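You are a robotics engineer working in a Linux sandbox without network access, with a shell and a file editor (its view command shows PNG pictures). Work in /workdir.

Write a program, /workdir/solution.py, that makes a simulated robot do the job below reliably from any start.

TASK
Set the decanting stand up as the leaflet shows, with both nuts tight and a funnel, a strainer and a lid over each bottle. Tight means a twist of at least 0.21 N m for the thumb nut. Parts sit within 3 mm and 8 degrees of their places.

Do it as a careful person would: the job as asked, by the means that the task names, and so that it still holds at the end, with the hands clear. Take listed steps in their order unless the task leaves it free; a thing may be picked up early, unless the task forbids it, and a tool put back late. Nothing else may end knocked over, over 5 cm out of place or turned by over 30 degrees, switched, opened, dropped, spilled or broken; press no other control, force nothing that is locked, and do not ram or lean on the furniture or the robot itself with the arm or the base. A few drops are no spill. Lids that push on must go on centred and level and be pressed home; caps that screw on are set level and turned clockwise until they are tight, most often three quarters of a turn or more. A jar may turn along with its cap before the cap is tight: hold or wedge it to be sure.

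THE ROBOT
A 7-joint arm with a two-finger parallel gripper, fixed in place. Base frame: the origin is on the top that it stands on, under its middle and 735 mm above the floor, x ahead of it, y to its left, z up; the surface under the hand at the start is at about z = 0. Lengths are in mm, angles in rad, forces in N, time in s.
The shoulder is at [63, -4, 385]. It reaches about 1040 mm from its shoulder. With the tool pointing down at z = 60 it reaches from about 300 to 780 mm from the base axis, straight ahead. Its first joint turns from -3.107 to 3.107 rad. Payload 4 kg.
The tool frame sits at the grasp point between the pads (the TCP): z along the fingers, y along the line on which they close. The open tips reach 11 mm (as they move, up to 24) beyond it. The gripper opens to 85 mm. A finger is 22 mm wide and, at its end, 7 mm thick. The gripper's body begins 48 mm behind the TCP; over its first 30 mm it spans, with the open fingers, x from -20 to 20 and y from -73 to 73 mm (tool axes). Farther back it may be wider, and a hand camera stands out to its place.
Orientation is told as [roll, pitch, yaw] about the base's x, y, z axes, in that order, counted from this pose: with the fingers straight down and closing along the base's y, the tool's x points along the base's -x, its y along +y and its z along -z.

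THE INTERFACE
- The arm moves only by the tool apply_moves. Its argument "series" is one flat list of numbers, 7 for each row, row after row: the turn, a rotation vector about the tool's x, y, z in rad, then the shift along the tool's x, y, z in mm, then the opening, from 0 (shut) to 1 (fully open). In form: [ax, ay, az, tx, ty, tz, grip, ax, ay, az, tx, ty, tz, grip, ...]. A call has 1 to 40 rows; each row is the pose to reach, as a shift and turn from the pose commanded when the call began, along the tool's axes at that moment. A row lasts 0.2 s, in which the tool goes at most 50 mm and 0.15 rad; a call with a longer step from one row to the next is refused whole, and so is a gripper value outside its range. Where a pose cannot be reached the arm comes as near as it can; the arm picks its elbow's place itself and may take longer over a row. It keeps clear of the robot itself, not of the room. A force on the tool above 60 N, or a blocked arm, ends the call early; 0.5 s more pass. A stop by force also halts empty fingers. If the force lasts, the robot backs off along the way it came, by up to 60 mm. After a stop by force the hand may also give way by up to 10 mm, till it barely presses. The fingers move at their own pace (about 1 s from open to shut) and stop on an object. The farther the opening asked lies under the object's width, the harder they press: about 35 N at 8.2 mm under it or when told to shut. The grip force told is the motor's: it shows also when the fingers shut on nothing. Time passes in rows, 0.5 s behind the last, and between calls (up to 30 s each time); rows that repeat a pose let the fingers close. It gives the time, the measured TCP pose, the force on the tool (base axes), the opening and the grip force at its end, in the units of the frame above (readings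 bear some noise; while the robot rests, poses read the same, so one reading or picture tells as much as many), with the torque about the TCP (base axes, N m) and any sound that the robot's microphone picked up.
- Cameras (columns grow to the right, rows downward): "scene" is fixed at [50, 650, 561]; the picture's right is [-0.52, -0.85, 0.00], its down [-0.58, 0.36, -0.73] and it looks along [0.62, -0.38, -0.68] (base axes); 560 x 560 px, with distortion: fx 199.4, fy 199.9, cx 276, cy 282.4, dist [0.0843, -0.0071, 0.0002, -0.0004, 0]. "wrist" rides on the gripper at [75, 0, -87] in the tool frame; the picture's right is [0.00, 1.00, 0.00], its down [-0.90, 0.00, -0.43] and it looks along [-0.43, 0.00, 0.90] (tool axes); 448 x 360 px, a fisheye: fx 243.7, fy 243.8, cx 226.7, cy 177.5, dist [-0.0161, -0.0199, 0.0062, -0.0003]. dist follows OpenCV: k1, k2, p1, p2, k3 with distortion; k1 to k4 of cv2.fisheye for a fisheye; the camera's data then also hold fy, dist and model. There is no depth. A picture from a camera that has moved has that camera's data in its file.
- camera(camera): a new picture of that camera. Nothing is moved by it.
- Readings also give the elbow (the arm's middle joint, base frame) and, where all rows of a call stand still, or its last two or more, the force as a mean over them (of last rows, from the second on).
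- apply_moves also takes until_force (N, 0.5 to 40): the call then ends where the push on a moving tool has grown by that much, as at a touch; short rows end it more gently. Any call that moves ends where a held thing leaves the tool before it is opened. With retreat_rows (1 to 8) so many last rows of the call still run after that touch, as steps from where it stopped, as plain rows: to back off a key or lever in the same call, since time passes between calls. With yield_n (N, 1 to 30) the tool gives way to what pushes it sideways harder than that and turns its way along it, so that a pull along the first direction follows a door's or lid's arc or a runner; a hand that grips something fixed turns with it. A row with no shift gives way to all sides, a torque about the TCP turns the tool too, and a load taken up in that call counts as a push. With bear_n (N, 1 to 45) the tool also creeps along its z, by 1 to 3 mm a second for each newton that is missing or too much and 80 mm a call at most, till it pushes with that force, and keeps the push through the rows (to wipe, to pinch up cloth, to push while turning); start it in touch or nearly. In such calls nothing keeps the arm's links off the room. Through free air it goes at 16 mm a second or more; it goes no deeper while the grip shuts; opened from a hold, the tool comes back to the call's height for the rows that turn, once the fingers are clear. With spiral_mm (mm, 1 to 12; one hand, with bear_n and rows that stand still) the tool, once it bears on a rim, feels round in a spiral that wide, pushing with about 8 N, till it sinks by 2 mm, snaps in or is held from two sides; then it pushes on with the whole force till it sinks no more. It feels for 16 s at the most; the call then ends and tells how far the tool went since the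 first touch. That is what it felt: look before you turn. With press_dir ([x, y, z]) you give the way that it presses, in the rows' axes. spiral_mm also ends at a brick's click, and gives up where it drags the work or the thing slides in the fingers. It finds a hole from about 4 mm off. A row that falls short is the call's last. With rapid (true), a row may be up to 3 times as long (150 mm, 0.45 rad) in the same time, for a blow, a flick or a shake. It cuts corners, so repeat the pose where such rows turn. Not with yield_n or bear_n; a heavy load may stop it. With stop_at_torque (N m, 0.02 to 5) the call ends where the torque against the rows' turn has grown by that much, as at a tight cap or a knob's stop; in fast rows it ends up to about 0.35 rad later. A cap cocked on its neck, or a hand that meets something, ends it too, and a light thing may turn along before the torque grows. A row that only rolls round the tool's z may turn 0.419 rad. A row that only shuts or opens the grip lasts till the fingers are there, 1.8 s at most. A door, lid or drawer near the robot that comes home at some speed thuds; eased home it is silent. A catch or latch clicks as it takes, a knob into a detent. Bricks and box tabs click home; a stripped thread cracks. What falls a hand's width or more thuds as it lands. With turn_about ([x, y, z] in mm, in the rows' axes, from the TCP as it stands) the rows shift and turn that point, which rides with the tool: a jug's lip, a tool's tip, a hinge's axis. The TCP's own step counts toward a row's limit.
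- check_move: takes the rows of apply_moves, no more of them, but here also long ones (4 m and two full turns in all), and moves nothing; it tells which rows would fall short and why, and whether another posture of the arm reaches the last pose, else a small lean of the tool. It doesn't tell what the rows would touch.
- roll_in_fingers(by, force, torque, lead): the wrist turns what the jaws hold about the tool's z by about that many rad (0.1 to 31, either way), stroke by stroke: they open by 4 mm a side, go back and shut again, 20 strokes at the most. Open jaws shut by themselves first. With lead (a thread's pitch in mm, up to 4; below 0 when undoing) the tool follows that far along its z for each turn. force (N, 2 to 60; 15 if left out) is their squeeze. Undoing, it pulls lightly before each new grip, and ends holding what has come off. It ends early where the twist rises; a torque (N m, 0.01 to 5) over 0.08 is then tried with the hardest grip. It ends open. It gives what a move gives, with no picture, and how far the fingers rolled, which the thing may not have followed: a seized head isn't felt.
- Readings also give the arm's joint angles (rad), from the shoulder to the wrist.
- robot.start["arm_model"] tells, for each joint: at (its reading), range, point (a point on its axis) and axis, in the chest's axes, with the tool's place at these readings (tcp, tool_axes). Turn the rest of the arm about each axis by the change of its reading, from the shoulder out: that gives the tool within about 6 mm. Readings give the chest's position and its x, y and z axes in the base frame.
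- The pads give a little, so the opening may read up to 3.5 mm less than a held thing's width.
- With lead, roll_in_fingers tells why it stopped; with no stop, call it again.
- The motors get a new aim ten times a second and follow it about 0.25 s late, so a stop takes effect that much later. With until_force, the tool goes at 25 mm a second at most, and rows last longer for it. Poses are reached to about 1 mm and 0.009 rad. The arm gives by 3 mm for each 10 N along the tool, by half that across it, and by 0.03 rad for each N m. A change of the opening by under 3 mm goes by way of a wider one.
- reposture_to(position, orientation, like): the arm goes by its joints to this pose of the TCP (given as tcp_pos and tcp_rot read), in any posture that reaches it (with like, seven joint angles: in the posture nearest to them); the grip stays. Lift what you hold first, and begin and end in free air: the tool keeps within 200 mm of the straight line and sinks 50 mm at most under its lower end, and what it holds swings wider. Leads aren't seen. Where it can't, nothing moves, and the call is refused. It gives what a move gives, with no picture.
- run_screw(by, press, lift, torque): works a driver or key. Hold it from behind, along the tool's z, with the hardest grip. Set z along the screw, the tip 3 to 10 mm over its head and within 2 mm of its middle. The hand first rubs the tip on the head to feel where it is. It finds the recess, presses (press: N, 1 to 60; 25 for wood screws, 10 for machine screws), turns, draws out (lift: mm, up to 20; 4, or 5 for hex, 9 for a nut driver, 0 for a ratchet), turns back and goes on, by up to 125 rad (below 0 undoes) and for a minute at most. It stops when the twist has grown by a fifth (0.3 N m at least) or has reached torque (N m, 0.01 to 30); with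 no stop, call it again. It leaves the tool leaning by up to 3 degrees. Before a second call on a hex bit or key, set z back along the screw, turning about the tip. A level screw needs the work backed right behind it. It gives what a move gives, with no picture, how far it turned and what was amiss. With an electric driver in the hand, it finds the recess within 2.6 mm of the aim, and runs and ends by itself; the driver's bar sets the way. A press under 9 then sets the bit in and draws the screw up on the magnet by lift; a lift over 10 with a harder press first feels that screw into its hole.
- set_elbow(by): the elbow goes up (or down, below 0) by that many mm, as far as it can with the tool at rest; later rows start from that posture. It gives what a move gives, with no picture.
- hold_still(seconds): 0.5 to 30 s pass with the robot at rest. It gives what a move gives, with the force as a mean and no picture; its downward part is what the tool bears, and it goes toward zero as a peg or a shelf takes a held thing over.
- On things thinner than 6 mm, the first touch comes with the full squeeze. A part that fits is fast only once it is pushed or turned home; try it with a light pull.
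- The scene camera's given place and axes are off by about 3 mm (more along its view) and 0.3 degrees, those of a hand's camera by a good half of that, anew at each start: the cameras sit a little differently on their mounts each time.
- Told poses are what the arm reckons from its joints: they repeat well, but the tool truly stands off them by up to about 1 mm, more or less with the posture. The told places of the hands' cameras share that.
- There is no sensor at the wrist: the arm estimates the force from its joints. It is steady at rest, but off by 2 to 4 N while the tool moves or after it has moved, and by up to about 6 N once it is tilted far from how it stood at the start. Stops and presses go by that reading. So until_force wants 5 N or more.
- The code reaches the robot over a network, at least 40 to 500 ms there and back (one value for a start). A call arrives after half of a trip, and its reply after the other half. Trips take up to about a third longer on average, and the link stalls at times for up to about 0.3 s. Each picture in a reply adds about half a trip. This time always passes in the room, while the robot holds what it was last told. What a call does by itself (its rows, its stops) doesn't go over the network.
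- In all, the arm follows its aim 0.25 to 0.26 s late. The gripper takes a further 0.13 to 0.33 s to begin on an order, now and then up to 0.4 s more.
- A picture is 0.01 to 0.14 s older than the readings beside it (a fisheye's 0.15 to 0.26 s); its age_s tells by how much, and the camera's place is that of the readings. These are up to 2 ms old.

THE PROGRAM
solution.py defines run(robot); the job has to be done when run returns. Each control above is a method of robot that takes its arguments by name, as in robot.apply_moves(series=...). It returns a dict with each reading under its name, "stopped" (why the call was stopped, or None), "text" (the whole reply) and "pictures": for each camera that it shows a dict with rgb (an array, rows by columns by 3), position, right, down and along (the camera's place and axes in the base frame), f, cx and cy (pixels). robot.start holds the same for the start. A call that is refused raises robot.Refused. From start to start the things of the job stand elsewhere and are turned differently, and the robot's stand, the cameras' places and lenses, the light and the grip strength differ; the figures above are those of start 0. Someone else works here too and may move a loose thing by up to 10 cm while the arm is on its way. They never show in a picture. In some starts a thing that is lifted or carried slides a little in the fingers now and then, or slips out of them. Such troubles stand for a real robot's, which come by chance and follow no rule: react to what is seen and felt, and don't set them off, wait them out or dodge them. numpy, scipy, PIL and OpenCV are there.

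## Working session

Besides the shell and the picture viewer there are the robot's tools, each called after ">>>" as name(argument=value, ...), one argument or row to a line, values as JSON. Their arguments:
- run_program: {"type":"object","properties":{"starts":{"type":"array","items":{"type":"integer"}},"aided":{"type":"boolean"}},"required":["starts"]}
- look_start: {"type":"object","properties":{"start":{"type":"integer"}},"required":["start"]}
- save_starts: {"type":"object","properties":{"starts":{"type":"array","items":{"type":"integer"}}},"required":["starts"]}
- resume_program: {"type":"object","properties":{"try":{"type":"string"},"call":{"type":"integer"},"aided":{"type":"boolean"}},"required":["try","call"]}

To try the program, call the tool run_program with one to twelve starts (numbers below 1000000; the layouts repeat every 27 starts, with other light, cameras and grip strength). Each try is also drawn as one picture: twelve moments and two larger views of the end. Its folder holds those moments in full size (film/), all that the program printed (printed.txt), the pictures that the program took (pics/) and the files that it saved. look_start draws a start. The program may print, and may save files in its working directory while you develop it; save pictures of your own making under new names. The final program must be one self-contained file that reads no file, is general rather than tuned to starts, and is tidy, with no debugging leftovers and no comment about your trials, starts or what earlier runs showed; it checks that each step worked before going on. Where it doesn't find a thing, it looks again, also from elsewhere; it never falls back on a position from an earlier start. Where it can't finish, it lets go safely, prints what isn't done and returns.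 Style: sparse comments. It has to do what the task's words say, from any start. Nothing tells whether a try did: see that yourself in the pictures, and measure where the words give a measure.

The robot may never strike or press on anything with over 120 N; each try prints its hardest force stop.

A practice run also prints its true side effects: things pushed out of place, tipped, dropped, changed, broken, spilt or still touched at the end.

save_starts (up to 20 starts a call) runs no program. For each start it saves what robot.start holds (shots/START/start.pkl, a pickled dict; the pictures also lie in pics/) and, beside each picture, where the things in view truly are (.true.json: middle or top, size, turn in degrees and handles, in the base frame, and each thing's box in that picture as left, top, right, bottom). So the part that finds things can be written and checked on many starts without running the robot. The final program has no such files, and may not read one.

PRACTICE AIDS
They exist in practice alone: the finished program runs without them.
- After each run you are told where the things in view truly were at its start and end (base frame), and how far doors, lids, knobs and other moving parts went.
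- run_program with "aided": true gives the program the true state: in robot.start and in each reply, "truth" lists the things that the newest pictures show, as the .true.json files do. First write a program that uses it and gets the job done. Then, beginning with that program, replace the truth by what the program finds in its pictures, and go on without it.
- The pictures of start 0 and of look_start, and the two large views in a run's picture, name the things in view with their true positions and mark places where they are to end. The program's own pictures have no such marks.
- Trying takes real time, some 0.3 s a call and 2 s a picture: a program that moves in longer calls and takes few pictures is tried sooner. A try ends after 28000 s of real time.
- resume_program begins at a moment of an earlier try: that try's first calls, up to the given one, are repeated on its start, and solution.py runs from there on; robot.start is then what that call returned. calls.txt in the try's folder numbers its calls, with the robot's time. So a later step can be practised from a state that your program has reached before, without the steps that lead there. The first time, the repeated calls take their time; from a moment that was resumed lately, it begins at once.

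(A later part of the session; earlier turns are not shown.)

```bash
cd /workdir; cat src/d_search.py src/e_scene.py
```

```text
# ---------------------------------------------------------------- finding things

class Clues:
    """The edges and colours of a view that the known things do not explain."""

    def __init__(self, view, known):
        self.view = view
        covered, traced = np.zeros((2, *view.free.shape), np.uint8)
        for thing in (thing for thing in known if in_view(thing, view)):
            T = thing.seen_at(view)
            for solid in thing.shape.solids:
                if solid is SLAB:
                    points, tangents, _ = solid.outline(moved(inverse(T), view.eye))
                    points = np.vstack([points + k * tangents for k in range(-3, 3)])
                    traced[view.index(view.project(moved(T, points)))] = 1
                else:
                    covered[view.index(view.project(moved(T, solid.skin)))] = 1
        covered = cv2.morphologyEx(covered, cv2.MORPH_CLOSE, np.ones((9, 9)))
        self.open = view.free & (cv2.dilate(covered | traced, np.ones((5, 5))) == 0)
        edge, maps = view.edge_maps
        self.busy = np.minimum(blur(edge * self.open.astype(np.float32), 6) * .09, 1)
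        self.maps = np.where(self.open, maps, np.int8(12))
        self.tints = {}

    def tint(self, colour):
        if colour not in self.tints:
            self.tints[colour] = (255 * blur((self.view.colours[colour] & self.open).astype(np.float32), 2)).astype(np.uint8)
        return self.tints[colour]


def likely_spots(shape, clues, places, allowed):
    """The places (rows by columns of points, 5 mm apart) where the views hint most at the shape."""
    hints, plain = [], shape.colour in ('grey', 'black')
    for height in {LEAFLET: (41,), SLEEVE: (10, 60), FUNNEL: (20, 55), BOTTLE: (16, 55)}.get(shape, (16,)):
        total, weight = 0, 2e-6
        for clue in clues:
            at = clue.view.index(clue.view.project(places + height * Z))
            share = clue.open[at] / norm(places - clue.view.eye) ** 2
            hint = clue.tint(shape.colour)[at] / 255
            total += share * (clue.busy[at] * hint if plain else hint)
            weight += share
        hints.append(total / weight * allowed)
    hint = blur(np.max(hints, 0), 1 if shape.round else 5 if shape is LEAFLET else shape.radius / 15) * allowed
    spots, least = [], .07 if shape.round or plain else .02
    while len(spots) < (12 if shape is BASE else 30 if plain else 6) and hint.max() > least:
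        spots.append(places.reshape(-1, 3)[hint.argmax()])
        hint[norm(places - spots[-1]) < (21 if shape.round else 50 if shape is BASE else 70)] = 0
    return [spot[:2] for spot in spots]


def stances(shape, facing):
    """The ways the shape may rest; the boards face about the way the leaflet does."""
    if shape is LEAFLET:
        return turn(np.outer(np.arange(-2, 1, .025), Z)) @ turn(X * LEAFLET_SLOPE)
    if not shape.round:
        half = .7 if shape.colour == 'wood' else np.pi / 2
        return turn(np.outer(facing + np.arange(-half, half, .07), Z))
    tilts = {BOTTLE: (72, 90), FUNNEL: (60, 76, 180), SLEEVE: (90,), STRAINER: (20, 90, 180),
             NUT: (20, 42, 90, 180), LID: (18, 35, 140, 180)}[shape]
    axes = [Z]
    for tilt in np.radians(tilts):
        ways = heading(span(0, TAU, 8 / (shape.radius * np.sin(tilt) + .01))[1:])
        axes.extend(ways * np.sin(tilt) + Z * np.cos(tilt))
    return tipped(np.array(axes))


def best_clues(clues, point, radius, count):
    ring = point + heading(np.arange(8) * TAU / 8) * radius
    merit = [clue.view.sees(clue.view.project(ring)).mean() ** 2 * (1 + 3 * clue.open[clue.view.index(
        clue.view.project(ring))].mean()) / (norm(point - clue.view.eye) + 100) for clue in clues]
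    return [clues[k] for k in np.argsort(merit)[::-1][:count] if merit[k] > .25 * max(merit)]


def side_weights(uv, normal, weights):
    """Weights that sum a score over an outline, and two that tell how one-sided it is."""
    out = normal * np.sign(np.sum(normal * (uv - uv.mean(-2, keepdims=True)), -1, keepdims=True))
    out = out - (weights[..., None, :] @ out) / (weights.sum(-1)[..., None, None] + 1e-9)
    return np.stack([weights, weights * out[..., 0], weights * out[..., 1]], -2)


def match(shape, clues, spot, floor, axes, reach, step):
    """For each stance, the best pose near the spot and its score."""
    rise = floor - (axes[:, 2] @ (shape.skin[::5] - shape.centre).T).min(1) + (RIB_TOP - BOARD_TOP) * (shape is BAR and floor > 4)
    poses = pose(np.c_[np.tile(spot, (len(axes), 1)), rise] - axes @ shape.centre, axes)
    shifts = grid(*[span(-reach, reach, step)] * 2).astype(np.float32)
    scores = np.zeros((len(axes), len(shifts)))
    for clue in clues:
        view = clue.view
        sketches = [shape.sketch(eye) for eye in moved(inverse(poses), view.eye)]
        points, tangents, weights = (np.array(column) for column in zip(*sketches))
        points = moved(poses, points)
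        uv = view.project(points)
        along = view.project(points + tangents @ np.swapaxes(axes, 1, 2)) - uv
        bins = np.round(np.arctan2(-along[..., 0], along[..., 1]) / np.pi * BINS).astype(int) % BINS
        rates = np.stack([view.project(points + e) - uv for e in (X, Y)], -2).astype(np.float32)
        v, u = view.index(uv.astype(np.float32)[:, :, None] + shifts @ rates)
        tally = side_weights(uv, unit(along[..., ::-1] * [1, -1]), weights).astype(np.float32) @ clue.maps[bins[..., None], v, u]
        scores += (tally[:, 0] - .6 * np.hypot(tally[:, 1], tally[:, 2])) / weights.sum(1)[:, None]
    poses[:, :2, 3] += shifts[scores.argmax(1)]
    return poses, scores.max(1) / len(clues) / 100


def support(thing, views, others):
    """The share of the thing's outline that the views bear out, and the number of points tried."""
    found = tried = 0
    for view in (view for view in views if in_view(thing, view)):
        _, uv, normal, weights = visible_edges(thing, view, others)
        if len(uv):
            offsets, strengths = view.edges_across(uv, normal, 2)
            tally = side_weights(uv, normal, weights) @ (strengths * np.exp(-.5 * offsets ** 2)).max(1)
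            found += tally[0] - .6 * norm(tally[1:])
            tried += weights.sum()
    return found / (tried + 10), tried


def colour_share(thing, views):
    shares = []
    for view in views:
        uv = view.project(moved(thing.seen_at(view), thing.shape.skin[::5]))
        shares.extend(view.colours[thing.shape.colour][view.index(uv)][view.sees(uv)])
    return np.sum(shares) / (len(shares) + 1)


def play(shift, rise, lean, twist=.1):
    """A spread for fit."""
    return shift, shift, rise, lean, lean, twist


def floor_under(points, known, margin=0):
    """The height of the table or board under each point."""
    on = [(abs(moved(inverse(board.T), points)[..., :2]) < SLAB.high[:2] + margin).all(-1)
          for board in known if board.shape.colour == 'wood']
    return BOARD_TOP * np.any(on, 0) + 0 * points[..., 2]


def set_down(thing, known):
    """Takes the error out of a thing's height by resting it on what bears it. Returns whether it stands level."""
    if thing.shape is LEAFLET:
        return False
    floor = 0 if thing.shape.colour == 'wood' else floor_under(thing.centre, known)
    floor = RIB_TOP if thing.shape is BAR and floor else floor
    if thing.tilt < .03 and abs(thing.T[2, 3] - floor) < 5:
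        thing.T = pose([*thing.centre[:2], floor], tipped(thing.axis).T @ thing.T[:3, :3])
        return True
    points = moved(thing.T, thing.shape.skin[::3])
    least, most = ((points[:, 2] - floor_under(points, known, margin)).min() for margin in (2, -2))
    thing.T = pose(-Z * (most if most < 0 else least if 0 < least < 5 else 0)) @ thing.T
    return False


def polish(thing, views, known):
    """Fits a guess to the views and tells how well they bear it out: (rank, share, thing)."""
    shape = thing.shape
    for shift, rise, lean, reaches in ((4, 1.2, .15, (5, 3)), (2, .4, .04, (3, 2))):
        level = set_down(thing, known)
        lean = .02 if shape is LEAFLET else .003 if level else lean
        fit([([thing], play(shift, rise, lean, shift / 30))], views, known, reaches)
    share, tried = support(thing, views, known)
    share *= 1 if shape is LEAFLET else min(1, colour_share(thing, views) / .3)
    return (share - .25 + .05 * level) * tried ** .7, share, thing


def search(shape, axes, clues, spots, known):
    """The best fit of the shape at each promising spot, as (rank, share, thing)."""
    rough = []
    reach, step = (15, 3) if shape.round else (35, 5)
    for spot in spots:
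        chosen = best_clues(clues, np.array([*spot, 25]), min(shape.radius, 100), 4)
        if chosen:
            floor = floor_under(np.array([*spot, 0]) + 12 * heading(span(0, TAU, .8)), known).mean()
            poses, scores = match(shape, chosen, spot, floor, axes, reach, step)
            order = [k for k in np.argsort(-scores)[:3] if scores[k] > .85 * scores.max()]
            if shape.round and 0 not in order and scores[0] > .6 * scores.max():
                order.append(0)
            rough.append((scores.max(), poses[order], [clue.view for clue in chosen]))
    return [max((polish(Thing(shape, T), views, known) for T in poses), key=lambda f: f[0])
            for score, poses, views in sorted(rough, key=lambda r: -r[0])[:5] if score > .09]

# ---------------------------------------------------------------- what is where

def overlap(one, other):
    """Whether two things would fill much of the same room."""
    one, other = sorted((one, other), key=lambda thing: thing.shape.radius)
    points = moved(inverse(other.T) @ one.T, one.shape.skin[::9])
    inside = [((points > solid.skin.min(0)) & (points < solid.skin.max(0))).all(1) for solid in other.shape.solids]
    return np.any(inside, 0).mean() > .2


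class Scene:
    def __init__(self):
        self.things = [Thing(PEDESTAL, pose())]
        self.bench = None
        self.last_seen, self.confirmed, self.ruled_out = {}, [], []

    def all(self, *shapes):
        return [thing for thing in self.things if thing.shape in shapes]

    def loose(self, *shapes):
        return [thing for thing in self.all(*shapes) if thing.home is None and not thing.held]

    def stand(self):
        return self.all(BASE) + [thing for thing in self.things if thing.home is not None]

    def missing(self):
        wanted = [TUBE_BOARD, PEG_BOARD, BASE, *STEPS]
        for thing in self.things:
            if thing.shape in wanted:
                wanted.remove(thing.shape)
        return wanted

    def lose(self, thing, place=None):
        self.things.remove(thing)
        self.last_seen[thing.shape] = thing.centre if place is None else place

    def on_bench(self, places):
        x, y, _ = np.moveaxis(moved(inverse(self.bench), places), -1, 0)
        behind_leaflet = (abs(x) < 210) & (y > 0)
        under_robot = (places[..., 0] < 115) & (abs(places[..., 1]) < 210)
        return (x > -560) & (x < 610) & (y > -540) & (y < 195) & ~behind_leaflet & ~under_robot

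    def find_leaflet(self, views):
        """Sets the bench frame: on the table under the leaflet's lower edge, y toward the wall."""
        clues = [Clues(view, self.things) for view in views]
        places = grid(np.arange(-400, 1000., 5), np.arange(-600, 900., 5), [0]).reshape(280, 300, 3)
        spots = likely_spots(LEAFLET, clues, places, norm(places) > 300)
        found = search(LEAFLET, stances(LEAFLET, 0), clues, spots, [])
        _, share, sheet = max(found, key=lambda f: f[1], default=(0, 0, None))
        if share > .4:
            self.things.append(sheet)
            self.bench = pose(sheet.T[:3, 3] * [1, 1, 0], turn(Z * yaw_of(sheet.T)))
        return self.bench is not None

    def candidates(self, views, shapes, around=None, reach=0, upright=False):
        low, high = ((-700, -800), (1100, 900)) if around is None else (around[:2] - reach, around[:2] + reach)
        axes = [np.arange(a, b, 5.) for a, b in zip(low, high)]
        places = grid(*axes, [0]).reshape(*map(len, axes), 3)
        allowed = self.on_bench(places)
        if not (shapes and allowed.any()):
            return []
        rows, columns = allowed.any(1), allowed.any(0)
        places, allowed = places[rows][:, columns], allowed[rows][:, columns]
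        clues, found = [Clues(view, self.things) for view in views], []
        for shape in shapes:
            spots = likely_spots(shape, clues, places, allowed)
            axes = stances(shape, yaw_of(self.bench))[:1 if upright else None]
            found += search(shape, axes, clues, spots, self.things)
        return found

    def adopt(self, found, least):
        for _, share, thing in sorted(found, key=lambda f: -f[1]):
            rivals = [other for other in self.things if other.shape is not LEAFLET and not other.held
                      and (other.shape.colour == 'wood') == (thing.shape.colour == 'wood')]
            rivals += [other for other in self.ruled_out if other.shape is thing.shape]
            if share > least and thing.shape in self.missing() and self.on_bench(thing.centre):
                if not any(overlap(thing, other) for other in rivals):
                    self.things.append(thing)

    def find(self, views, shapes=None, least=.45, **where):
        """Looks for those of the shapes that are missing, on the whole bench or around a point."""
        shapes = [shape for shape in dict.fromkeys(self.missing()) if shapes is None or shape in shapes]
        self.adopt(self.candidates(views, shapes, **where), least)

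    def calibrate(self, views):
        """Measures the camera's place by the open pads, and its aim by the things that stand level at known heights."""
        unmasked = [copy.copy(view) for view in views[-6:]]
        for view in unmasked:
            view.free = np.ones_like(view.free)
        pads = Thing(OPEN_PADS, pose(), held=True)
        fit([([pads], play(1e-3, 1e-3, 1e-6, 1e-6))], unmasked, (), (10, 6, 3, 2), play(2, 2, 3e-4, 3e-4))
        level = [thing for thing in self.all(TUBE_BOARD, BASE, *STEPS) if set_down(thing, self.things)]
        fit([([thing], play(3, .1, .001, .03)) for thing in level], views, self.things, (5, 3, 2), play(.02, .02, .004, .004))

    def survey(self, views):
        self.find(views, (TUBE_BOARD, PEG_BOARD), least=.35)
        self.find(views, (BAR, NEST, LID, NUT), least=.35)
        self.calibrate(views)
        self.find(views, (SLEEVE, FUNNEL, BOTTLE, STRAINER), least=.55, upright=True)
        self.find(views, (BASE,))
        self.find(views, least=.5)
        self.find(views, least=.4)
        self.calibrate(views)

    def review(self, views, place):
        """Forgets the loose things near a place that are not where they were, and looks for what is missing."""
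        for thing in self.loose(*STEPS):
            if norm((thing.centre - place)[:2]) < 170:
                trial = Thing(thing.shape, thing.T)
                others = [other for other in self.things if other is not thing]
                fit([([trial], play(2, 1, .03, .03))], views, others, (4, 2))
                share, tried = support(trial, views, others)
                if share < .25 and tried > 50:
                    self.lose(thing)
        self.find(views, around=place, reach=200)

    def measure(self, part, views):
        """Finds a loose part anew in close views. Returns whether it is still there."""
        self.things.remove(part)
        clues = [Clues(view, self.things) for view in views]
        axes = stances(part.shape, yaw_of(part.T))
        found = search(part.shape, axes, clues, [part.centre[:2]], self.things)
        found.append(polish(Thing(part.shape, part.T), views, self.things))
        if not part.shape.round:
            found.append(polish(Thing(part.shape, found[0][2].T @ pose(axes=turn(.03 * Y))), views, self.things))
        _, share, best = max(found, key=lambda f: f[0])
        self.things.append(part)
        if share < .33:
            self.lose(part)
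            return False
        part.T = best.T
        self.confirmed.append(part)
        return True

    def track_stand(self, views, spread=2):
        """Fits the base with all that is on it. Returns how well the views bear that out."""
        stand = self.stand()
        fit([(stand, play(spread, .02, 1e-4, spread / 100))], views, self.things, (2 + 2 * spread, 3, 2))
        shares, tried = np.array([support(thing, views, self.things) for thing in stand]).T
        return shares @ tried / (tried.sum() + 1)

    def find_stand(self, views):
        """Looks for the stand near where it was. Returns whether it was found."""
        stand = self.stand()
        base, others = stand[0], [thing for thing in self.things if thing not in stand]

        def move_to(T):
            change = pose([*T[:2, 3], 0], turn(Z * yaw_of(T))) @ inverse(base.T)
            for thing in stand:
                thing.T = change @ thing.T

        clues, spots = [Clues(view, others) for view in views], base.centre[:2] + grid(*[(-70, 0, 70)] * 2)
        trials = [(0, base.T)]
        for T in [base.T] + [found[2].T for found in search(BASE, stances(BASE, yaw_of(base.T)), clues, spots, others)]:
            move_to(T)
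            trials.append((self.track_stand(views, 3), base.T))
        share, T = max(trials, key=lambda trial: trial[0])
        move_to(T if share > .35 else trials[0][1])
        return share > .35

    def misfit(self, part, views):
        """Measures a fitted part. Returns how well it is seen, and how far it is beside and above its home."""
        home, trial = self.stand()[0].T @ part.home, Thing(part.shape, part.T)
        others = [thing for thing in self.things if thing is not part]
        fit([([trial], play(3, 3, .05, .03))], views, others, (6, 3, 2))
        rim = moved(inverse(home) @ trial.T, part.shape.skin) - part.shape.skin
        beside = norm(moved(inverse(home), trial.centre)[:2])
        part.T = trial.T
        return support(trial, views, others)[0], beside, rim[:, 2].max()
```

```bash
cd /workdir; cat src/f_room.py src/g_arm.py src/h_plan.py
```

```text
# ---------------------------------------------------------------- room for the arm

SHOULDER = np.array([60, 0, 385.])
UPPER_ARM, FOREARM, HAND = 421, 314.5, 309.5
REACH = 726
OUTWARD = np.diag([1., -1, -1])


def posture(T):
    """Elbow, wrist, the wrist's bend and its roll for tool poses, with the elbow up."""
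    wrist, along = moved(T, -HAND * Z), T[..., :3, 2]
    way, distance = unit(wrist - SHOULDER), norm(wrist - SHOULDER)[..., None]
    out = (UPPER_ARM ** 2 - FOREARM ** 2 + distance ** 2) / (2 * distance)
    elbow = SHOULDER + way * out + unit(Z - way * way[..., 2:]) * np.sqrt(np.maximum(UPPER_ARM ** 2 - out ** 2, 0))
    forearm, side = unit(wrist - elbow), unit(np.cross(Z, way))
    hinge = np.cross(forearm, along)
    hinge = hinge * np.sign(np.sum(hinge * side, -1, keepdims=True) + 1e-9) + .1 * side
    roll = np.arctan2(np.sum(hinge * T[..., :3, 0], -1), -np.sum(hinge * T[..., :3, 1], -1))
    return elbow, wrist, np.arccos(np.clip(np.sum(forearm * along, -1), -1, 1)), roll


def strain(T):
    """How awkward tool poses are for the arm; infinite where they are out of reach."""
    _, wrist, bend, roll = posture(T)
    distance, tilt = norm(wrist - SHOULDER), np.arccos(np.clip(-T[..., 2, 2], -1, 1))
    cost = (roll / 3) ** 2 + np.maximum(distance - 700, 0) / 30 + .6 * tilt + 3 * np.maximum(tilt - .8, 0)
    cost = cost + 4 * np.maximum(.3 - bend, 0) + 2 * np.maximum(abs(roll) - 2.3, 0)
    cost = cost + np.maximum(270 - distance, 0) / 30 + 2 * (norm(wrist[..., :2] - MAST) < wrist[..., 2] / 3)
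    fits = (distance < REACH) & (norm((wrist - SHOULDER)[..., :2]) > 195) & (distance > 238)
    return np.where(fits & (bend < 1.92) & (abs(roll) < 2.8) & (tilt < 1.7), cost, np.inf)


@functools.lru_cache(None)
def hand_points(opening):
    """Points on the hand and wrist, and the height that each must keep."""
    boxes = hand_boxes(opening)
    parts = [(box_skin(*box, 4), 1) for box in boxes[[0, 1, 4, 5]]]
    parts += [(box_skin(*box, 7), 4) for box in boxes[[2, 3, 6, 7, 8, 9, 10]]]
    ring = heading(span(0, TAU, .2))
    parts += [(ring * (40 if z > -140 else 50) + z * Z, 8) for z in span(-100, -360, 9)]
    return np.vstack([points for points, _ in parts]), np.concatenate([np.full(len(p), keep) for p, keep in parts])


class Heights:
    """The height of all that stands on the table, widened by 3, 7 and 14 mm, and by an arm's radius."""
    CORNER, CELL, CELLS = np.array([-600, -900]), 2, (900, 950)

    def __init__(self, scene, without=()):
        top = np.zeros(self.CELLS, np.float32)
        for thing in scene.things:
            if not thing.held and thing not in without:
                points = moved(thing.T, thing.shape.skin)
                np.maximum.at(top, self.index(points), points[:, 2])
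        if scene.bench is not None:
            for x, y, height in (((-210, 210), (150, 200), 265), ((-2000, 2000), (215, 2000), 2000),
                                 ((640, 2000), (-2000, 2000), 2000)):
                corners = moved(scene.bench, grid(x, y, [0])[[0, 1, 3, 2]])
                cv2.fillConvexPoly(top, ((corners[:, :2] - self.CORNER) / self.CELL)[:, ::-1].astype(np.int32), height)
        self.levels = [cv2.dilate(top, cv2.getStructuringElement(cv2.MORPH_ELLIPSE, (n, n))) for n in (3, 7, 15)]
        self.wide = cv2.dilate(np.where(top < 300, top, 0), np.ones((55, 55)))

    def index(self, points):
        return tuple(np.clip((points[..., k] - self.CORNER[k]) / self.CELL, 0, self.CELLS[k] - 1).astype(np.int32)
                     for k in (0, 1))

    def gaps(self, poses, points, keep=0):
        """For each widening and pose, how high the points stay above everything."""
        points = moved(poses.astype(np.float32), points.astype(np.float32))
        at, height = self.index(points), points[..., 2] - keep
        return np.array([(height - level[at]).min(-1) for level in self.levels])

    def hand_gaps(self, poses, opening):
        elbow, wrist, _, _ = posture(poses)
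        arm = wrist + np.linspace(0, 1, 6)[:, None, None] * (elbow - wrist)
        return np.minimum(self.gaps(poses, *hand_points(round(opening))),
                          (arm[..., 2] - self.wide[self.index(arm)]).min(0) - 60)

    def cost(self, poses, *openings):
        """How awkward and cramped tool poses are; infinite where they are impossible."""
        cost = strain(poses)
        for opening in openings:
            fine = np.isfinite(cost)
            if fine.any():
                cost[fine] += cramp(self.hand_gaps(poses[fine], opening))
        return cost


def cramp(gaps):
    return np.where(gaps[0] < 0, np.inf, 1. * (gaps[1] < 0) + .3 * (gaps[2] < 0))


def to_polar(T, roll):
    """Bearing and radius of the wrist, height of the tool, its lean and its roll (the one nearest to roll)."""
    wrist = moved(T, -HAND * Z) - SHOULDER
    bearing = np.arctan2(wrist[1], wrist[0])
    axes = turn(-Z * bearing) @ T[:3, :3] @ OUTWARD
    lean = tipped(axes[:, 2])
    return np.array([bearing, norm(wrist[:2]), T[2, 3], *turn_of(lean)[:2], roll + wrap(turn_of(lean.T @ axes)[2] - roll)])


def from_polar(rows):
    bearing, radius, height, _, _, roll = rows.T
    axes = turn(np.outer(bearing, Z)) @ turn(np.c_[rows[:, 3:5], 0 * roll]) @ turn(np.outer(roll, Z)) @ OUTWARD
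    rise = height - HAND * axes[:, 2, 2] - SHOULDER[2]
    radius = np.minimum(radius, np.sqrt(np.maximum((REACH + 3) ** 2 - rise ** 2, 1)))
    return pose(SHOULDER + heading(bearing) * radius[:, None] + np.outer(rise, Z) + HAND * axes[:, :, 2], axes)


def sweep(start, end, step, swing, bulge=0):
    """Poses from one set of polar values to another, in steps of about that length and angle at most."""
    def between(count):
        shares = np.linspace(0, 1, count + 1)[:, None]
        return from_polar(start + shares * (end - start) + 4 * bulge * shares * (1 - shares) * np.eye(6)[1])

    poses = between(40)
    lengths = norm(np.diff(poses[:, :3, 3], axis=0))
    angles = norm(turn_of(np.swapaxes(poses[:-1, :3, :3], 1, 2) @ poses[1:, :3, :3]))
    return between(int(40 * max(lengths.max() / step, angles.max() / swing)) + 1)[1:]


# ---------------------------------------------------------------- the arm

class Setback(Exception):
    """A step did not go as planned and may be tried again."""


class Arm:
    def __init__(self, robot):
        self.robot, self.load = robot, None
        self.read(robot.start)
        self.asked = min(self.opening, 85)
        self.mount = Mount(inverse(self.tool) @ camera_pose(robot.start['pictures']['wrist']))

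    def read(self, reply, meant=None):
        """Takes in a reply. Rows count from the commanded pose, which is steadier than the measured one."""
        self.reply, self.opening, self.joints = reply, reply['opening'], reply['joint angles']
        self.tool = pose(reply['tcp_pos'], Rotation.from_euler('xyz', reply['tcp_rot']).as_matrix() @ np.diag([-1, 1, -1]))
        self.commanded = self.tool
        if meant is not None and not reply['stopped'] and self.off(meant) < 2:
            self.commanded = blend(meant, self.tool, np.array([.3]))[0]
        return reply['stopped']

    def rows(self, poses):
        steps = inverse(self.commanded) @ poses
        rows = np.c_[turn_of(steps[:, :3, :3]), steps[:, :3, 3], np.full(len(steps), self.asked / 85)]
        return rows.ravel().tolist()

    def follow(self, poses, **options):
        """Moves through the poses. Returns why it was stopped, if it was."""
        for k in range(0, len(poses), 32):
            part = np.concatenate([self.line(poses[k], 45, .14), poses[k + 1:k + 32]])
            stopped = self.read(self.robot.apply_moves(series=self.rows(np.concatenate([part, part[-1:]])), **options), part[-1])
            if self.load and self.asked == 0 and self.opening < 6:
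                raise Setback(f'the {self.load.shape.name} slipped out of the fingers')
            if stopped or self.off(part[-1]) > 30:
                return stopped or 'fell short'

    def line(self, target, step=40, swing=.13):
        change = inverse(self.commanded) @ target
        count = max(norm(change[:3, 3]) / step, norm(turn_of(change[:3, :3])) / swing, 1)
        return blend(self.commanded, target, span(0, 1, 1 / count)[1:])

    def off(self, target):
        """How far the tool is from a pose, with turns counted at 100 mm."""
        step = inverse(self.tool) @ target
        return np.hypot(norm(step[:3, 3]), 100 * norm(turn_of(step[:3, :3])))

    def go(self, target, step=40, **options):
        return self.follow(self.line(target, step), **options)

    def open_to(self, opening):
        self.asked = min(opening, 85)
        self.read(self.robot.apply_moves(series=[0, 0, 0, 0, 0, 0, self.asked / 85] * 2), self.commanded)

    def look(self):
        return View(self.robot.camera(camera='wrist')['pictures']['wrist'], self.tool, self.mount, self.opening)

    def clearance(self, poses, heights):
        """How far the hand and its load stay above all near them, and above the table."""
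        gaps, lowest = heights.hand_gaps(poses, max(self.opening, self.asked)), poses[:, 2, 3].min() - 24
        if self.load:
            gaps = np.minimum(gaps, heights.gaps(poses @ self.load.T, self.load.shape.skin[::4]))
            lowest = min(lowest, moved(poses @ self.load.T, self.load.shape.skin[::4])[..., 2].min())
        return gaps, lowest

    def route(self, target, heights, step=42, swing=.13):
        """Up, round the shoulder at the least height that clears all, and down to the target."""
        start, end = to_polar(self.commanded, self.joints[6]), to_polar(target, posture(target)[3])
        far, best = norm((target - self.tool)[:2, 3]) > 160, (np.inf,)
        for level, bulge in itertools.product(np.arange(min(start[2], end[2]), 500, 20), (0, 80)):
            over = [np.r_[ends[:2], max(ends[2], level), ends[3:]] for ends in (start, end)]
            gaps, lowest = self.clearance(sweep(*over, 14, .12, bulge), heights)
            faults = (gaps < 15).sum(1) @ [20, 3, 1] + 5 * (far and lowest < 120)
            if faults < best[0]:
                best = faults, over, bulge
            if not faults:
                break
        _, over, bulge = best
        legs = [sweep(a, b, step, swing, c) for a, b, c in zip([start, *over], [*over, end], (0, bulge, 0))
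                if abs(a - b).max() > 1e-3]
        return np.concatenate([np.concatenate([leg, leg[-1:]]) for leg in legs] + [target[None]])[:-1 if legs else 1]

    def can_reach(self, poses, heights):
        """Whether the arm can get to the first pose and on through the others."""
        rows = self.rows(np.concatenate([self.route(poses[0], heights, 130, .4), poses]))
        try:
            return 'fall short' not in self.robot.check_move(series=rows)['text']
        except self.robot.Refused:
            return True

    def travel(self, target, heights, exact=True):
        for _ in range(3):
            stopped = self.follow(self.route(target, heights))
            if not stopped and self.off(target) > 3:
                stopped = self.go(target)
            self.raise_elbow()
            if self.off(target) < 5 or not exact and self.off(target) < 60:
                return
        if exact:
            raise Setback(f'the hand could not get there ({stopped or "fell short"})')

    def raise_elbow(self):
        sag = posture(self.tool)[0][2] - self.reply['elbow'][2]
        if sag > 30 and to_polar(self.tool, 0)[0] < 1.5:
            self.read(self.robot.set_elbow(by=float(sag)))

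# ---------------------------------------------------------------- grips and places

Grip = collections.namedtuple('Grip', 'T width wide cost')
Plan = collections.namedtuple('Plan', 'cost grip spin goal')

# For round parts: bands (lower end, upper end, width, cost) with holds (height on the axis, depth behind the tips).
BANDS = {
    BOTTLE: [((0, 60, 28, 0), [(50, 14), (52, 8), (38, 11), (26, 11), (38, 6)])],
    SLEEVE: [((0, 102, 18, 0), [(88, 14), (80, 7), (55, 7)])],
    NUT: [((4, 14, 30, 0), [(9, 6.5), (9, 4.5), (10, 3), (9, 11)])],
    FUNNEL: [((40, 62, 42, 0), [(53, 8), (54, 4), (51, 14)])],
    STRAINER: [((0, 29, 37, 0), [(25, 3.4), (22, 5), (17, 6), (15, 13)])],
    LID: [((10, 22, 14, 0), [(17, 5), (18, 3), (17, 1.5)]), ((7, 10, 40, 1.5), [(8.5, 4), (8.5, 9)])],
}
SEAT = {NEST: 10, BOTTLE: 14, SLEEVE: 14, BAR: 116, NUT: 131, FUNNEL: 84, STRAINER: 126, LID: 149}
ENTRY = {NEST: 14, BOTTLE: 26, SLEEVE: POST_TOP, BAR: POST_TOP, NUT: POST_TOP, FUNNEL: 124, STRAINER: 146, LID: 155}
BEARER = {NEST: BASE, BOTTLE: NEST, SLEEVE: BASE, BAR: BASE, NUT: BASE, FUNNEL: BAR, STRAINER: FUNNEL, LID: STRAINER}
LYING = {BOTTLE: np.pi / 2, SLEEVE: np.pi / 2, STRAINER: np.pi / 2, NUT: np.pi / 2, FUNNEL: 1.2}
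TIGHT_NUT, PITCH, APPROACH, HOVER = 124, 1.25, 55, 28
HOPS = np.array([(0, 0), (1.3, 0), (-1.3, 0), (.7, 1.1), (-.7, -1.1), (-.7, 1.1), (.7, -1.1), (2.5, 0), (-2.5, 0)])


def hold(anchor, lean, width, depth, yaw=0):
    axes = turn(Z * yaw) @ turn(Y * lean) @ OUTWARD
    return pose(anchor - axes[:, 2] * (tip_reach(width) - depth), axes)


def clear_of_own(shape, T, width):
    x, y, z = moved(inverse(T), shape.skin).T
    fingers = (abs(y) > width / 2 + .8) & (abs(x) < 12) & (z < tip_reach(width) + 1)
    return not (fingers | (abs(x) < 24) & (z < -42) | (z < -72)).any()


@functools.lru_cache(None)
def grips(shape):
    """The ways to hold a shape, best first: the tool's pose in the shape's frame."""
    found = []
    if shape.round:
        for (low, high, width, cost), holds in BANDS[shape]:
            for (rank, (height, depth)), lean in itertools.product(enumerate(holds), np.radians(np.arange(-180, 180, 11.25))):
                T = hold(height * Z, lean, width, depth)
                x, _, z = moved(inverse(T), np.outer(span(low, high, .5), Z)).T
                touch = np.sum((abs(x) < 11) & (z < tip_reach(width))) / 2
                if touch > min(5, high - low - 1) and clear_of_own(shape, T, width):
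                    merit = cost + .15 * rank + abs(lean) * (3 if shape is NUT else 1.2) + max(8 - touch, 0) / 3
                    found += [Grip(T, width, width + 18, merit), Grip(T, width, width + 8, merit + .6)]
    else:
        width, height = 2 * shape.high[1], shape.high[2] / 2
        for lean, x, depth in itertools.product(np.radians(np.arange(-40, 41, 10)), (0, -20, 20), (7, 5, 2.5, 0)):
            merit = 1 + 2 * abs(lean) + abs(x) / 30 + (7 - depth) / 6
            found.append(Grip(hold(np.array([x, 0, height]), lean, width, depth), width, width + 14, merit))
        web, depth = (41.5, 7.5) if shape is NEST else (44.5, 10)
        for lean in (0, -.15, .15):
            found.append(Grip(hold(shape.high[2] * Z, lean, web, depth, np.pi / 2), web, 54, 4 * abs(lean)))
    return sorted(found, key=lambda grip: grip.cost)


def spins(shape):
    """The turns about its own axis that leave the shape the same."""
    return pose(np.zeros(3), turn(np.outer(np.arange(0, TAU, TAU / 36 if shape.round else np.pi), Z)))


def placing_costs(shape, grip, goal, heights, base):
    """The tool poses that set a held shape at the goal, and their costs. The camera should overlook the base."""
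    poses = goal @ spins(shape) @ grip.T
    costs = heights.cost(poses, grip.width, release_width(grip)) + strain(pose(Z * 90) @ poses) / 3
    if base:
        costs += norm((moved(poses, 60 * X) - base.centre)[:, :2]) / 200
    return poses, costs


def release_width(grip):
    return min(grip.wide, grip.width + 9)


def plans(part, goals, heights, base=None):
    """Ways to take the part and set it at one of the goals, (pose, cost), best first."""
    found, turned = [], spins(part.shape)
    for grip in grips(part.shape):
        if found and grip.cost > min(plan.cost for plan in found) - .5 and len(found) > 12:
            break
        taking = heights.cost(part.T @ turned @ grip.T, grip.wide, grip.width)
        if np.isfinite(taking).any():
            placing, goal = min((extra + placing_costs(part.shape, grip, T, heights, base)[1].min(), k)
                                for k, (T, extra) in enumerate(goals))
            found += [Plan(grip.cost + taking[k] + placing, grip, turned[k], goal)
                      for k in np.argsort(taking)[:8:2] if np.isfinite(taking[k] + placing)]
    return sorted(found, key=lambda plan: plan.cost)


def squared(measured, planned):
    """A part's pose in the tool's frame once the closing fingers have centred it."""
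    T = planned.copy()
    T[[0, 2], 3] += (moved(measured, inverse(planned)[:3, 3]))[[0, 2]]
    return T


def spare_places(shape, scene, heights):
    """Poses on free parts of the table, within easy reach, and their costs."""
    spots = grid(np.arange(-100, 700, 20.), np.arange(-500, 600, 20.), [0])
    spots = spots[scene.on_bench(spots) & (abs(norm((spots - SHOULDER)[:, :2]) - 450) < 110)]
    room = np.full(len(spots), 0.)
    for radius in range(10, 140, 10):
        around = spots[:, None] + radius * heading(span(0, TAU, 10 / radius))
        free = (heights.levels[1][heights.index(around)] <= (0 if radius < shape.radius + 15 else radius / 2)).all(1)
        room += 10 * (free & (room == radius - 10) & scene.on_bench(around).all(1))
    merit = room - abs(norm((spots - SHOULDER)[:, :2]) - 480) / 6 - norm(spots - scene.stand()[0].centre) / 20
    goals = []
    for _ in range(3):
        spot = spots[merit.argmax()]
        merit[norm(spots - spot) < 120] = -np.inf
        inward = unit((SHOULDER - spot) * [1, 1, 0])
        goals.append((pose(spot, turn(Z * np.arctan2(inward[0], -inward[1]))), 0))
        if shape in LYING:
            axes = tipped(inward * np.sin(LYING[shape]) + Z * np.cos(LYING[shape]))
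            low = (shape.skin - shape.centre) @ axes[2]
            goals.append((pose(spot - Z * low.min() - axes @ shape.centre, axes), 4))
    return goals


def overhead(spot, height):
    """The tool pose from which the camera looks down on a spot, leaning out to far ones."""
    way = (spot - SHOULDER) * [1, 1, 0]
    axes = turn(Z * np.arctan2(way[1], way[0])) @ OUTWARD @ turn(Y * (np.clip((norm(way) - 560) / 650, 0, .6) + .1))
    ray = axes @ [-.2, 0, 1]
    place = spot + ray * height / ray[2] - axes @ [75, 0, -87]
    return pose(place + unit(way) * max(310 - (place - SHOULDER) @ unit(way), 0), axes)


def vantages(target, heights, opening, distances=(210, 250, 300, 360), rolls=(0, -.8, .8, -1.6, 1.6, -2.3, 2.3), apart=60):
    """Pairs of tool poses from which the camera overlooks the target, best first."""
    options = grid(distances, (0, .25, .5, .75), rolls, (0, -.35, .35))
    distance, lean, roll, bank = options.T
    bearing = turn(Z * np.arctan2(*(target - SHOULDER)[1::-1]))
    axes = bearing @ turn(np.outer(bank, X) - np.outer(lean, Y)) @ turn(np.outer(roll, Z)) @ OUTWARD
    eyes = target - distance[:, None] * (axes @ unit(np.array([-.17, 0, 1])))
    pairs = pose(eyes - axes @ [75, 0, -87], axes)[:, None] @ pose(np.outer(np.unique([-apart, apart]), Y))
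    costs = strain(pairs).mean(1) + distance / 100
    order = np.argsort(costs)[:min(80, np.isfinite(costs).sum())]
    for k in order:
        eyes = moved(pairs[k], np.array([75., 0, -87]))
        line = target + np.linspace(.2, 1, 25)[:, None, None] * (eyes - target)
        hidden = (line[..., 2] < heights.levels[1][heights.index(line)]).any(0)
        costs[k] += 100 * (heights.hand_gaps(pairs[k], opening)[2].min() < 20) + 1.5 * hidden.sum()
    return [pairs[k] for k in order[np.argsort(costs[order])] if costs[k] < 100]
```

```bash
cd /workdir; cat src/i_job.py
```

```text
# ---------------------------------------------------------------- the job

class Job:
    def __init__(self, robot):
        self.arm, self.scene = Arm(robot), Scene()
        self.grip = self.held_at = None

    # Looking

    def look_from(self, T):
        self.arm.travel(T, Heights(self.scene), exact=False)
        return self.arm.look()

    def inspect(self, place, **options):
        """Two close views of a place."""
        pairs = vantages(place, Heights(self.scene), self.arm.opening, **options)
        if not pairs:
            raise Setback('there is no clear place to look from')
        return [self.look_from(T) for T in sorted(pairs[0], key=self.arm.off)]

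    def scan(self, shift=0, height=350):
        """Views of the whole bench from above."""
        rows = (-280, -80) if not shift else (-380, -190, 0)
        spots = [(x + shift, y, 0) for k, x in enumerate(range(430, -400, -160)) for y in rows[::(-1) ** k]]
        spots = [spot for spot in moved(self.scene.bench, spots) if norm((spot - SHOULDER)[:2]) > 170]
        return [self.look_from(overhead(spot, height)) for spot in spots]

    def survey(self):
        arm, scene = self.arm, self.scene
        arm.go(pose(Z * (370 - arm.tool[2, 3])) @ arm.tool)
        facing, views = to_polar(arm.tool, 0)[0], []
        for offset in (.8, 0, -.8, -1.4, -.4, .4, 1.2):
            axes = turn(Z * min(facing + offset, 1.65)) @ OUTWARD
            views.append(self.look_from(pose(SHOULDER + axes @ [400, 0, 5], axes @ turn(.55 * Y))))
            if len(views) > 2 and scene.find_leaflet(views):
                break
        else:
            raise Setback('the leaflet was not found')
        views += self.scan()
        scene.survey(views)
        self.confirm(views)
        if scene.missing():
            views += self.scan(shift=80, height=300)
            scene.survey(views)
            self.confirm(views)
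        self.find(BASE)
        views = [self.inspect(scene.stand()[0].centre - 40 * Z, rolls=[roll], apart=0)[0] for roll in (-2.3, -.8, .8, 2.3)]
        scene.calibrate(views)

    def confirm(self, views):
        """Looks closely at doubtful finds, and takes the next best for those that prove wrong."""
        scene = self.scene
        for _ in range(8):
            doubtful = [thing for thing in scene.loose(BASE, *STEPS) if support(thing, views, scene.things)[0] < .5
                        and thing not in scene.confirmed]
            if not doubtful:
                return
            thing = doubtful[0]
            if not scene.measure(thing, self.inspect(thing.centre)):
                scene.ruled_out.append(thing)
                scene.find(views, least=.33)

    def find(self, shape):
        """Makes sure that a loose part of that shape is known: looks where it was last, then everywhere."""
        scene = self.scene
        for attempt in range(3):
            if scene.loose(shape):
                return
            if attempt == 0 and shape in scene.last_seen:
                place = scene.last_seen[shape] * [1, 1, 0]
                views = self.inspect(place, distances=(300, 360), apart=90)
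                scene.find(views, around=place, reach=260)
            elif attempt:
                views = self.scan(shift=80 * (attempt - 1), height=300)
                scene.find(views, least=.5)
                scene.find(views, least=.36)
        if not scene.loose(shape):
            raise Setback(f'no {shape.name} was found')

    def locate(self, shape):
        """A loose part of that shape, freshly measured, and the views of it."""
        for _ in range(4):
            self.find(shape)
            part = min(self.scene.loose(shape), key=lambda thing: norm(thing.centre - self.arm.tool[:3, 3]))
            place = part.centre
            views = self.inspect(place)
            present = self.scene.measure(part, views)
            self.scene.review(views, place)
            if present and part in self.scene.things:
                return part, views
        raise Setback(f'the {shape.name} could not be made out')

    # Taking and setting down

    def homes(self, shape):
        """The free places of that shape, in the base's frame."""
        offset = 0 if shape in (NEST, BAR) else POST_X if shape in (SLEEVE, NUT) else BOTTLE_X
        taken = [thing.home[0, 3] for thing in self.scene.all(shape) if thing.home is not None]
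        return [pose([x, 0, SEAT[shape]]) for x in sorted({-offset, offset}) if x not in taken]

    def bearer(self, shape, home):
        return min((thing for thing in self.scene.stand() if thing.shape is BEARER[shape]),
                   key=lambda thing: 0 if thing.home is None else abs(thing.home[0, 3] - home[0, 3]))

    def seat(self, shape, home):
        """The pose of a home, lined up with the part that bears it."""
        bearer = self.bearer(shape, home)
        T = bearer.T if bearer.home is None else bearer.T @ inverse(bearer.home)
        return pose([*(T @ home)[:2, 3], home[2, 3]], turn(Z * yaw_of(T)))

    def take(self, part, views, goals):
        """Picks the part up with a grip that suits one of the goals. Returns whether there is such a grip."""
        arm, scene = self.arm, self.scene
        heights, base = Heights(scene, [part]), scene.stand()[0]
        for plan in plans(part, goals, heights, base)[:8]:
            self.grip, local = plan.grip, plan.spin @ plan.grip.T
            above = part.T @ local @ pose(-APPROACH * Z)
            if plan.cost < goals[0][1] + 9 and arm.can_reach([above, part.T @ local], heights):
                break
        else:
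            return False
        arm.travel(above, Heights(scene))
        arm.open_to(self.grip.wide)
        view = arm.look()
        if support(part, [view], scene.things)[0] < .15:
            raise Setback(f'the {part.shape.name} is not where it was')
        level = part.tilt < .03
        fit([([part], play(1.5, .1 if level else .5, .001 if level else .03, .01))], [view, view] + views, scene.things, (3, 2))
        target = part.T @ local
        arm.go(target @ pose(-28 * Z))
        if arm.go(target, 4, until_force=8):
            arm.go(target, 1.5, until_force=8)
        if arm.off(target) > 2.5:
            arm.go(above)
            raise Setback(f'the fingers did not get round the {part.shape.name}')
        arm.open_to(0)
        if abs(arm.opening - self.grip.width + .7) > 3:
            arm.open_to(self.grip.wide)
            arm.go(above)
            raise Setback(f'the {part.shape.name} was not gripped as planned')
        scene.last_seen[part.shape] = part.centre
        self.held_at = squared(inverse(arm.tool) @ part.T, inverse(local))
        part.T, part.held, arm.load = self.held_at, True, part
        arm.go(pose(25 * Z) @ arm.tool, 8)
        return True

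    def weigh_up(self, view):
        """Measures how the load sits in the fingers: much as it was gripped, unless it has plainly slid."""
        load = self.arm.load
        others = [thing for thing in self.scene.things if thing is not load]

        def trial(lean, spread, reaches):
            thing = Thing(load.shape, pose(axes=turn(Y * lean)) @ self.held_at, held=True)
            fit([([thing], spread)], [view], others, reaches)
            return support(thing, [view], others)[0], thing.T

        share, load.T = trial(0, (1.2, 1, .4, .005, .01 if load.shape.round else .05, .015), (4, 2, 2))
        slid, T = max((trial(lean, (4, 1, 4, .02, .15, .03), (9, 5, 3, 2)) for lean in (0, -.2, .2)), key=lambda t: t[0])
        turned = norm(T[:3, 2] - load.axis) > (.04 if load.shape.radius > 30 else .1)
        if slid > share + (-.02 if turned else .12):
            share, load.T, self.held_at = slid, T, T
        if share < .2:
            raise Setback(f'the {load.shape.name} has turned in the fingers')

    def carry(self, goal, clearance):
        """Brings the load that far above the goal."""
        arm, heights = self.arm, Heights(self.scene)
        grip = self.grip._replace(T=inverse(arm.load.T))
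        poses, costs = placing_costs(arm.load.shape, grip, goal, heights, self.scene.stand()[0])
        for k in np.argsort(costs)[:12:2 if arm.load.shape.round else 1]:
            above = pose(Z * clearance) @ poses[k]
            if np.isfinite(costs[k]) and arm.can_reach([above, poses[k]], heights):
                return arm.travel(above, heights)
        raise Setback(f'the {arm.load.shape.name} cannot be set down as it is held')

    def aim(self, goal):
        """The tool pose nearest to the present one that has the load at the goal."""
        load = self.arm.load
        turned = pose(np.zeros(3), turn(np.outer(np.arange(0, TAU, .002 if load.shape.round else np.pi), Z)))
        poses = goal @ turned @ inverse(load.T)
        return poses[np.sum(poses[:, :3, :3] * self.arm.tool[:3, :3], (1, 2)).argmax()]

    def release(self, goal, home=None):
        arm, load = self.arm, self.arm.load
        arm.load, load.T, load.held, load.home = None, goal, False, home
        arm.open_to(release_width(self.grip))
        arm.go(arm.tool @ pose(-APPROACH * Z), 14)
        arm.open_to(85)

    def set_aside(self):
        """Sets the load down on a free part of the table."""
        arm, heights = self.arm, Heights(self.scene)
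        self.weigh_up(arm.look())
        grip = self.grip._replace(T=inverse(arm.load.T))
        goals = spare_places(arm.load.shape, self.scene, heights)
        goal = min(goals, key=lambda g: g[1] + placing_costs(arm.load.shape, grip, g[0], heights, None)[1].min())[0]
        self.carry(goal, 30)
        self.weigh_up(arm.look())
        target = self.aim(goal)
        arm.go(pose(8 * Z) @ target, 10)
        arm.go(pose(-2 * Z) @ target, 1, until_force=5)
        self.release(goal)

    # Fitting

    def follow_stand(self, views):
        """Measures the stand in the views, and looks for it where they do not show it. Returns whether they did."""
        scene = self.scene
        if scene.track_stand(views) > .4:
            return True
        if not scene.find_stand(views):
            self.arm.go(pose(Z * (300 - self.arm.tool[2, 3])) @ self.arm.tool)
            if not scene.find_stand([self.look_from(overhead(scene.stand()[0].centre * [1, 1, 0] + shift, 380))
                                     for shift in moved(pose(axes=scene.bench[:3, :3]), np.outer((-80, 80), X))]):
                raise Setback('the stand was not found')
        return False

    def align(self, home):
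        """Brings the load over its home by sight. Returns the tool pose that seats it."""
        arm, scene, shape = self.arm, self.scene, self.arm.load.shape
        hover, above_posts = ENTRY[shape] + HOVER - SEAT[shape], POST_TOP + HOVER - SEAT[shape]
        for _ in range(6):
            view = arm.look()
            self.weigh_up(view)
            if not self.follow_stand([view]):
                self.carry(self.seat(shape, home), max(hover, above_posts))
                continue
            bearer = self.bearer(shape, home)
            if bearer.home is not None:
                fit([([bearer], play(.7, .03, 3e-4, .005))], [view], scene.things, (2, 2))
            target = self.aim(self.seat(shape, home))
            if arm.off(pose(Z * hover) @ target) < 5:
                return target
            arm.go(pose(Z * max(arm.tool[2, 3] - target[2, 3], hover)) @ target, 14, until_force=15)
            arm.go(pose(Z * hover) @ target, 20)
        raise Setback(f'the {shape.name} could not be lined up')

    def lower(self, target, depth):
        """Goes down toward the seat till it bears, slowly near the entry and the seat. Returns the gap that is left."""
        arm = self.arm
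        levels = np.arange(depth + 6, -9, -1.5)
        levels = levels[(abs(levels - depth) < 6) | (levels < 13) | (np.arange(len(levels)) % 3 == 0)]
        levels = levels[levels < arm.tool[2, 3] - target[2, 3] - .5]
        if len(levels):
            arm.follow(pose(np.outer(levels, Z)) @ target, until_force=7)
        return arm.tool[2, 3] - target[2, 3]

    def feel_in(self, target, depth, slack):
        """Lowers the load into its seat; where it lands on a rim, it is lifted and tried a little to the side."""
        arm, gap, landings = self.arm, depth + 3, []
        ahead = unit(target[:3, 0] * [1, 1, 0])
        for hop in HOPS:
            shifted = pose(hop @ [ahead, np.cross(Z, ahead)]) @ target
            if landings:
                arm.go(pose(3 * Z) @ arm.commanded)
            arm.go(pose(Z * (gap + 3)) @ shifted, 8, until_force=15)
            before, gap = np.inf, self.lower(shifted, depth)
            while slack < gap < before - 2:
                before, gap = gap, self.lower(shifted, depth)
            if gap <= slack:
                return True
            landings.append(gap)
            if gap > depth + 2.5:
                break
        if min(landings) > depth + 1:
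            self.held_at = pose((depth - min(landings)) * target[2, :3]) @ self.held_at
        return False

    def insert(self):
        arm, heights, shape = self.arm, Heights(self.scene), self.arm.load.shape
        base, grip, depth = self.scene.stand()[0], self.grip._replace(T=inverse(arm.load.T)), ENTRY[shape] - SEAT[shape]
        home = min(self.homes(shape), key=lambda T: placing_costs(shape, grip, self.seat(shape, T), heights, base)[1].min())
        self.carry(self.seat(shape, home), max(ENTRY[shape], POST_TOP) + HOVER - SEAT[shape])
        for slack in (3, 4.5, 6, 6):
            target = self.align(home)
            if self.feel_in(target, depth, min(slack, depth * (.35 + slack / 20))):
                return self.release(self.seat(shape, home), home)
            arm.go(pose(Z * (depth + HOVER)) @ target, 14)
        raise Setback(f'the {shape.name} does not go in')

    def seated(self, part):
        """Looks whether a fitted part is in its place."""
        views = self.inspect(part.centre)
        self.follow_stand(views)
        share, beside, above = self.scene.misfit(part, views)
        if share < .25 or beside > 4 or above > (4 if part.shape.round else 2.3):
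            return False
        part.T = pose([*part.centre[:2], part.home[2, 3]], turn(Z * yaw_of(part.T)))
        return True

    def install(self, shape):
        """Fits one part. Where no grip serves both to take and to fit it, it is first set down nearby."""
        for _ in range(3):
            part, views = self.locate(shape)
            if self.take(part, views, [(self.seat(shape, home), 0) for home in self.homes(shape)]):
                self.insert()
                if self.seated(part):
                    return part
                part.home = None
                raise Setback(f'the {shape.name} is not seated')
            if not self.take(part, views, spare_places(shape, self.scene, Heights(self.scene, [part]))):
                break
            self.set_aside()
        raise Setback(f'there is no way to grip the {shape.name}')

    def twist(self, **stroke):
        arm = self.arm
        stopped = arm.read(arm.robot.roll_in_fingers(**stroke))
        arm.asked = arm.opening
        if stopped and 'twist' not in stopped:
            raise Setback(f'the nut could not be turned ({stopped})')
        return arm.reply['fingers rolled']

    def tighten(self, nut):
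        """Runs the nut down till the twist rises at once, and ends with a short stroke at the hardest grip."""
        arm, scene = self.arm, self.scene
        poses = pose(nut.T[:3, 3]) @ spins(NUT) @ hold(9 * Z, 0, 30, 6)
        target = poses[Heights(scene, [nut]).cost(poses, 40).argmin()]
        arm.travel(target @ pose(-APPROACH * Z), Heights(scene))
        arm.open_to(44)
        view = arm.look()
        if not self.follow_stand([view]):
            raise Setback('the stand has been moved')
        fit([([nut], play(1, .1, .002))], [view], scene.things, (3, 2))
        target[:2, 3] = nut.centre[:2]
        arm.go(target @ pose(-20 * Z))
        if arm.go(target, 4, until_force=8) and arm.go(target, 1.5, until_force=8) and arm.off(target) > 3:
            raise Setback('the fingers did not get round the nut')
        rolled, travel = 0, nut.T[2, 3] - TIGHT_NUT
        while rolled < travel / PITCH * TAU + 20:
            stroke = self.twist(by=12, force=15, torque=.3, lead=PITCH)
            if stroke < 1:
                break
            rolled += stroke
            sunk = target[:3, 3] - Z * min(rolled / TAU * PITCH, travel)
            arm.go(pose(sunk, tipped(-arm.tool[:3, 2]).T @ arm.tool[:3, :3]))
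        self.twist(by=.35, force=60, torque=.5)
        arm.go(arm.tool @ pose(-APPROACH * Z), 14)
        arm.open_to(85)
        nut.home[2, 3] = nut.T[2, 3] = TIGHT_NUT
        if not self.seated(nut):
            raise Setback('the nut is not down on the bar')

    def recover(self):
        """Empties the hand and lifts it clear."""
        arm, scene = self.arm, self.scene
        if arm.load and arm.opening > 6:
            try:
                self.set_aside()
            except (Setback, arm.robot.Refused):
                pass
        if arm.load:
            scene.lose(arm.load, arm.tool[:3, 3])
            arm.load = None
        if arm.opening > 6:
            arm.open_to(max(arm.asked, arm.opening + 4))
        arm.go(arm.tool @ pose(-30 * Z), 14)
        arm.open_to(85)

    def attempt(self, step, *arguments):
        for _ in range(8):
            try:
                return step(*arguments)
            except (Setback, self.arm.robot.Refused) as setback:
                reason = str(setback)
                print('Setback:', reason)
                self.recover()
        raise Setback(reason)

    def remaining(self):
        steps = list(STEPS)
        for thing in self.scene.stand()[1:]:
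            steps.remove(thing.shape)
        return steps

    def assemble(self):
        for shape in self.remaining():
            part = self.attempt(self.install, shape)
            if shape is NUT:
                self.attempt(self.tighten, part)

    def final_check(self):
        """Looks at the uppermost parts once more; a lid that is out of place is to be fitted again."""
        for lid in self.scene.all(LID):
            if not self.seated(lid):
                lid.home = None


def run(robot):
    job = Job(robot)
    try:
        job.attempt(job.survey)
        for _ in range(3):
            if job.remaining():
                job.assemble()
                job.attempt(job.final_check)
    except Setback as setback:
        print(f'Stopped, as {setback}.')
    job.arm.go(pose(Z * 40) @ job.arm.tool)
    left = ', '.join(shape.name for shape in job.remaining())
    print(f'Not fitted: {left}.' if left else 'The stand is set up.')
```

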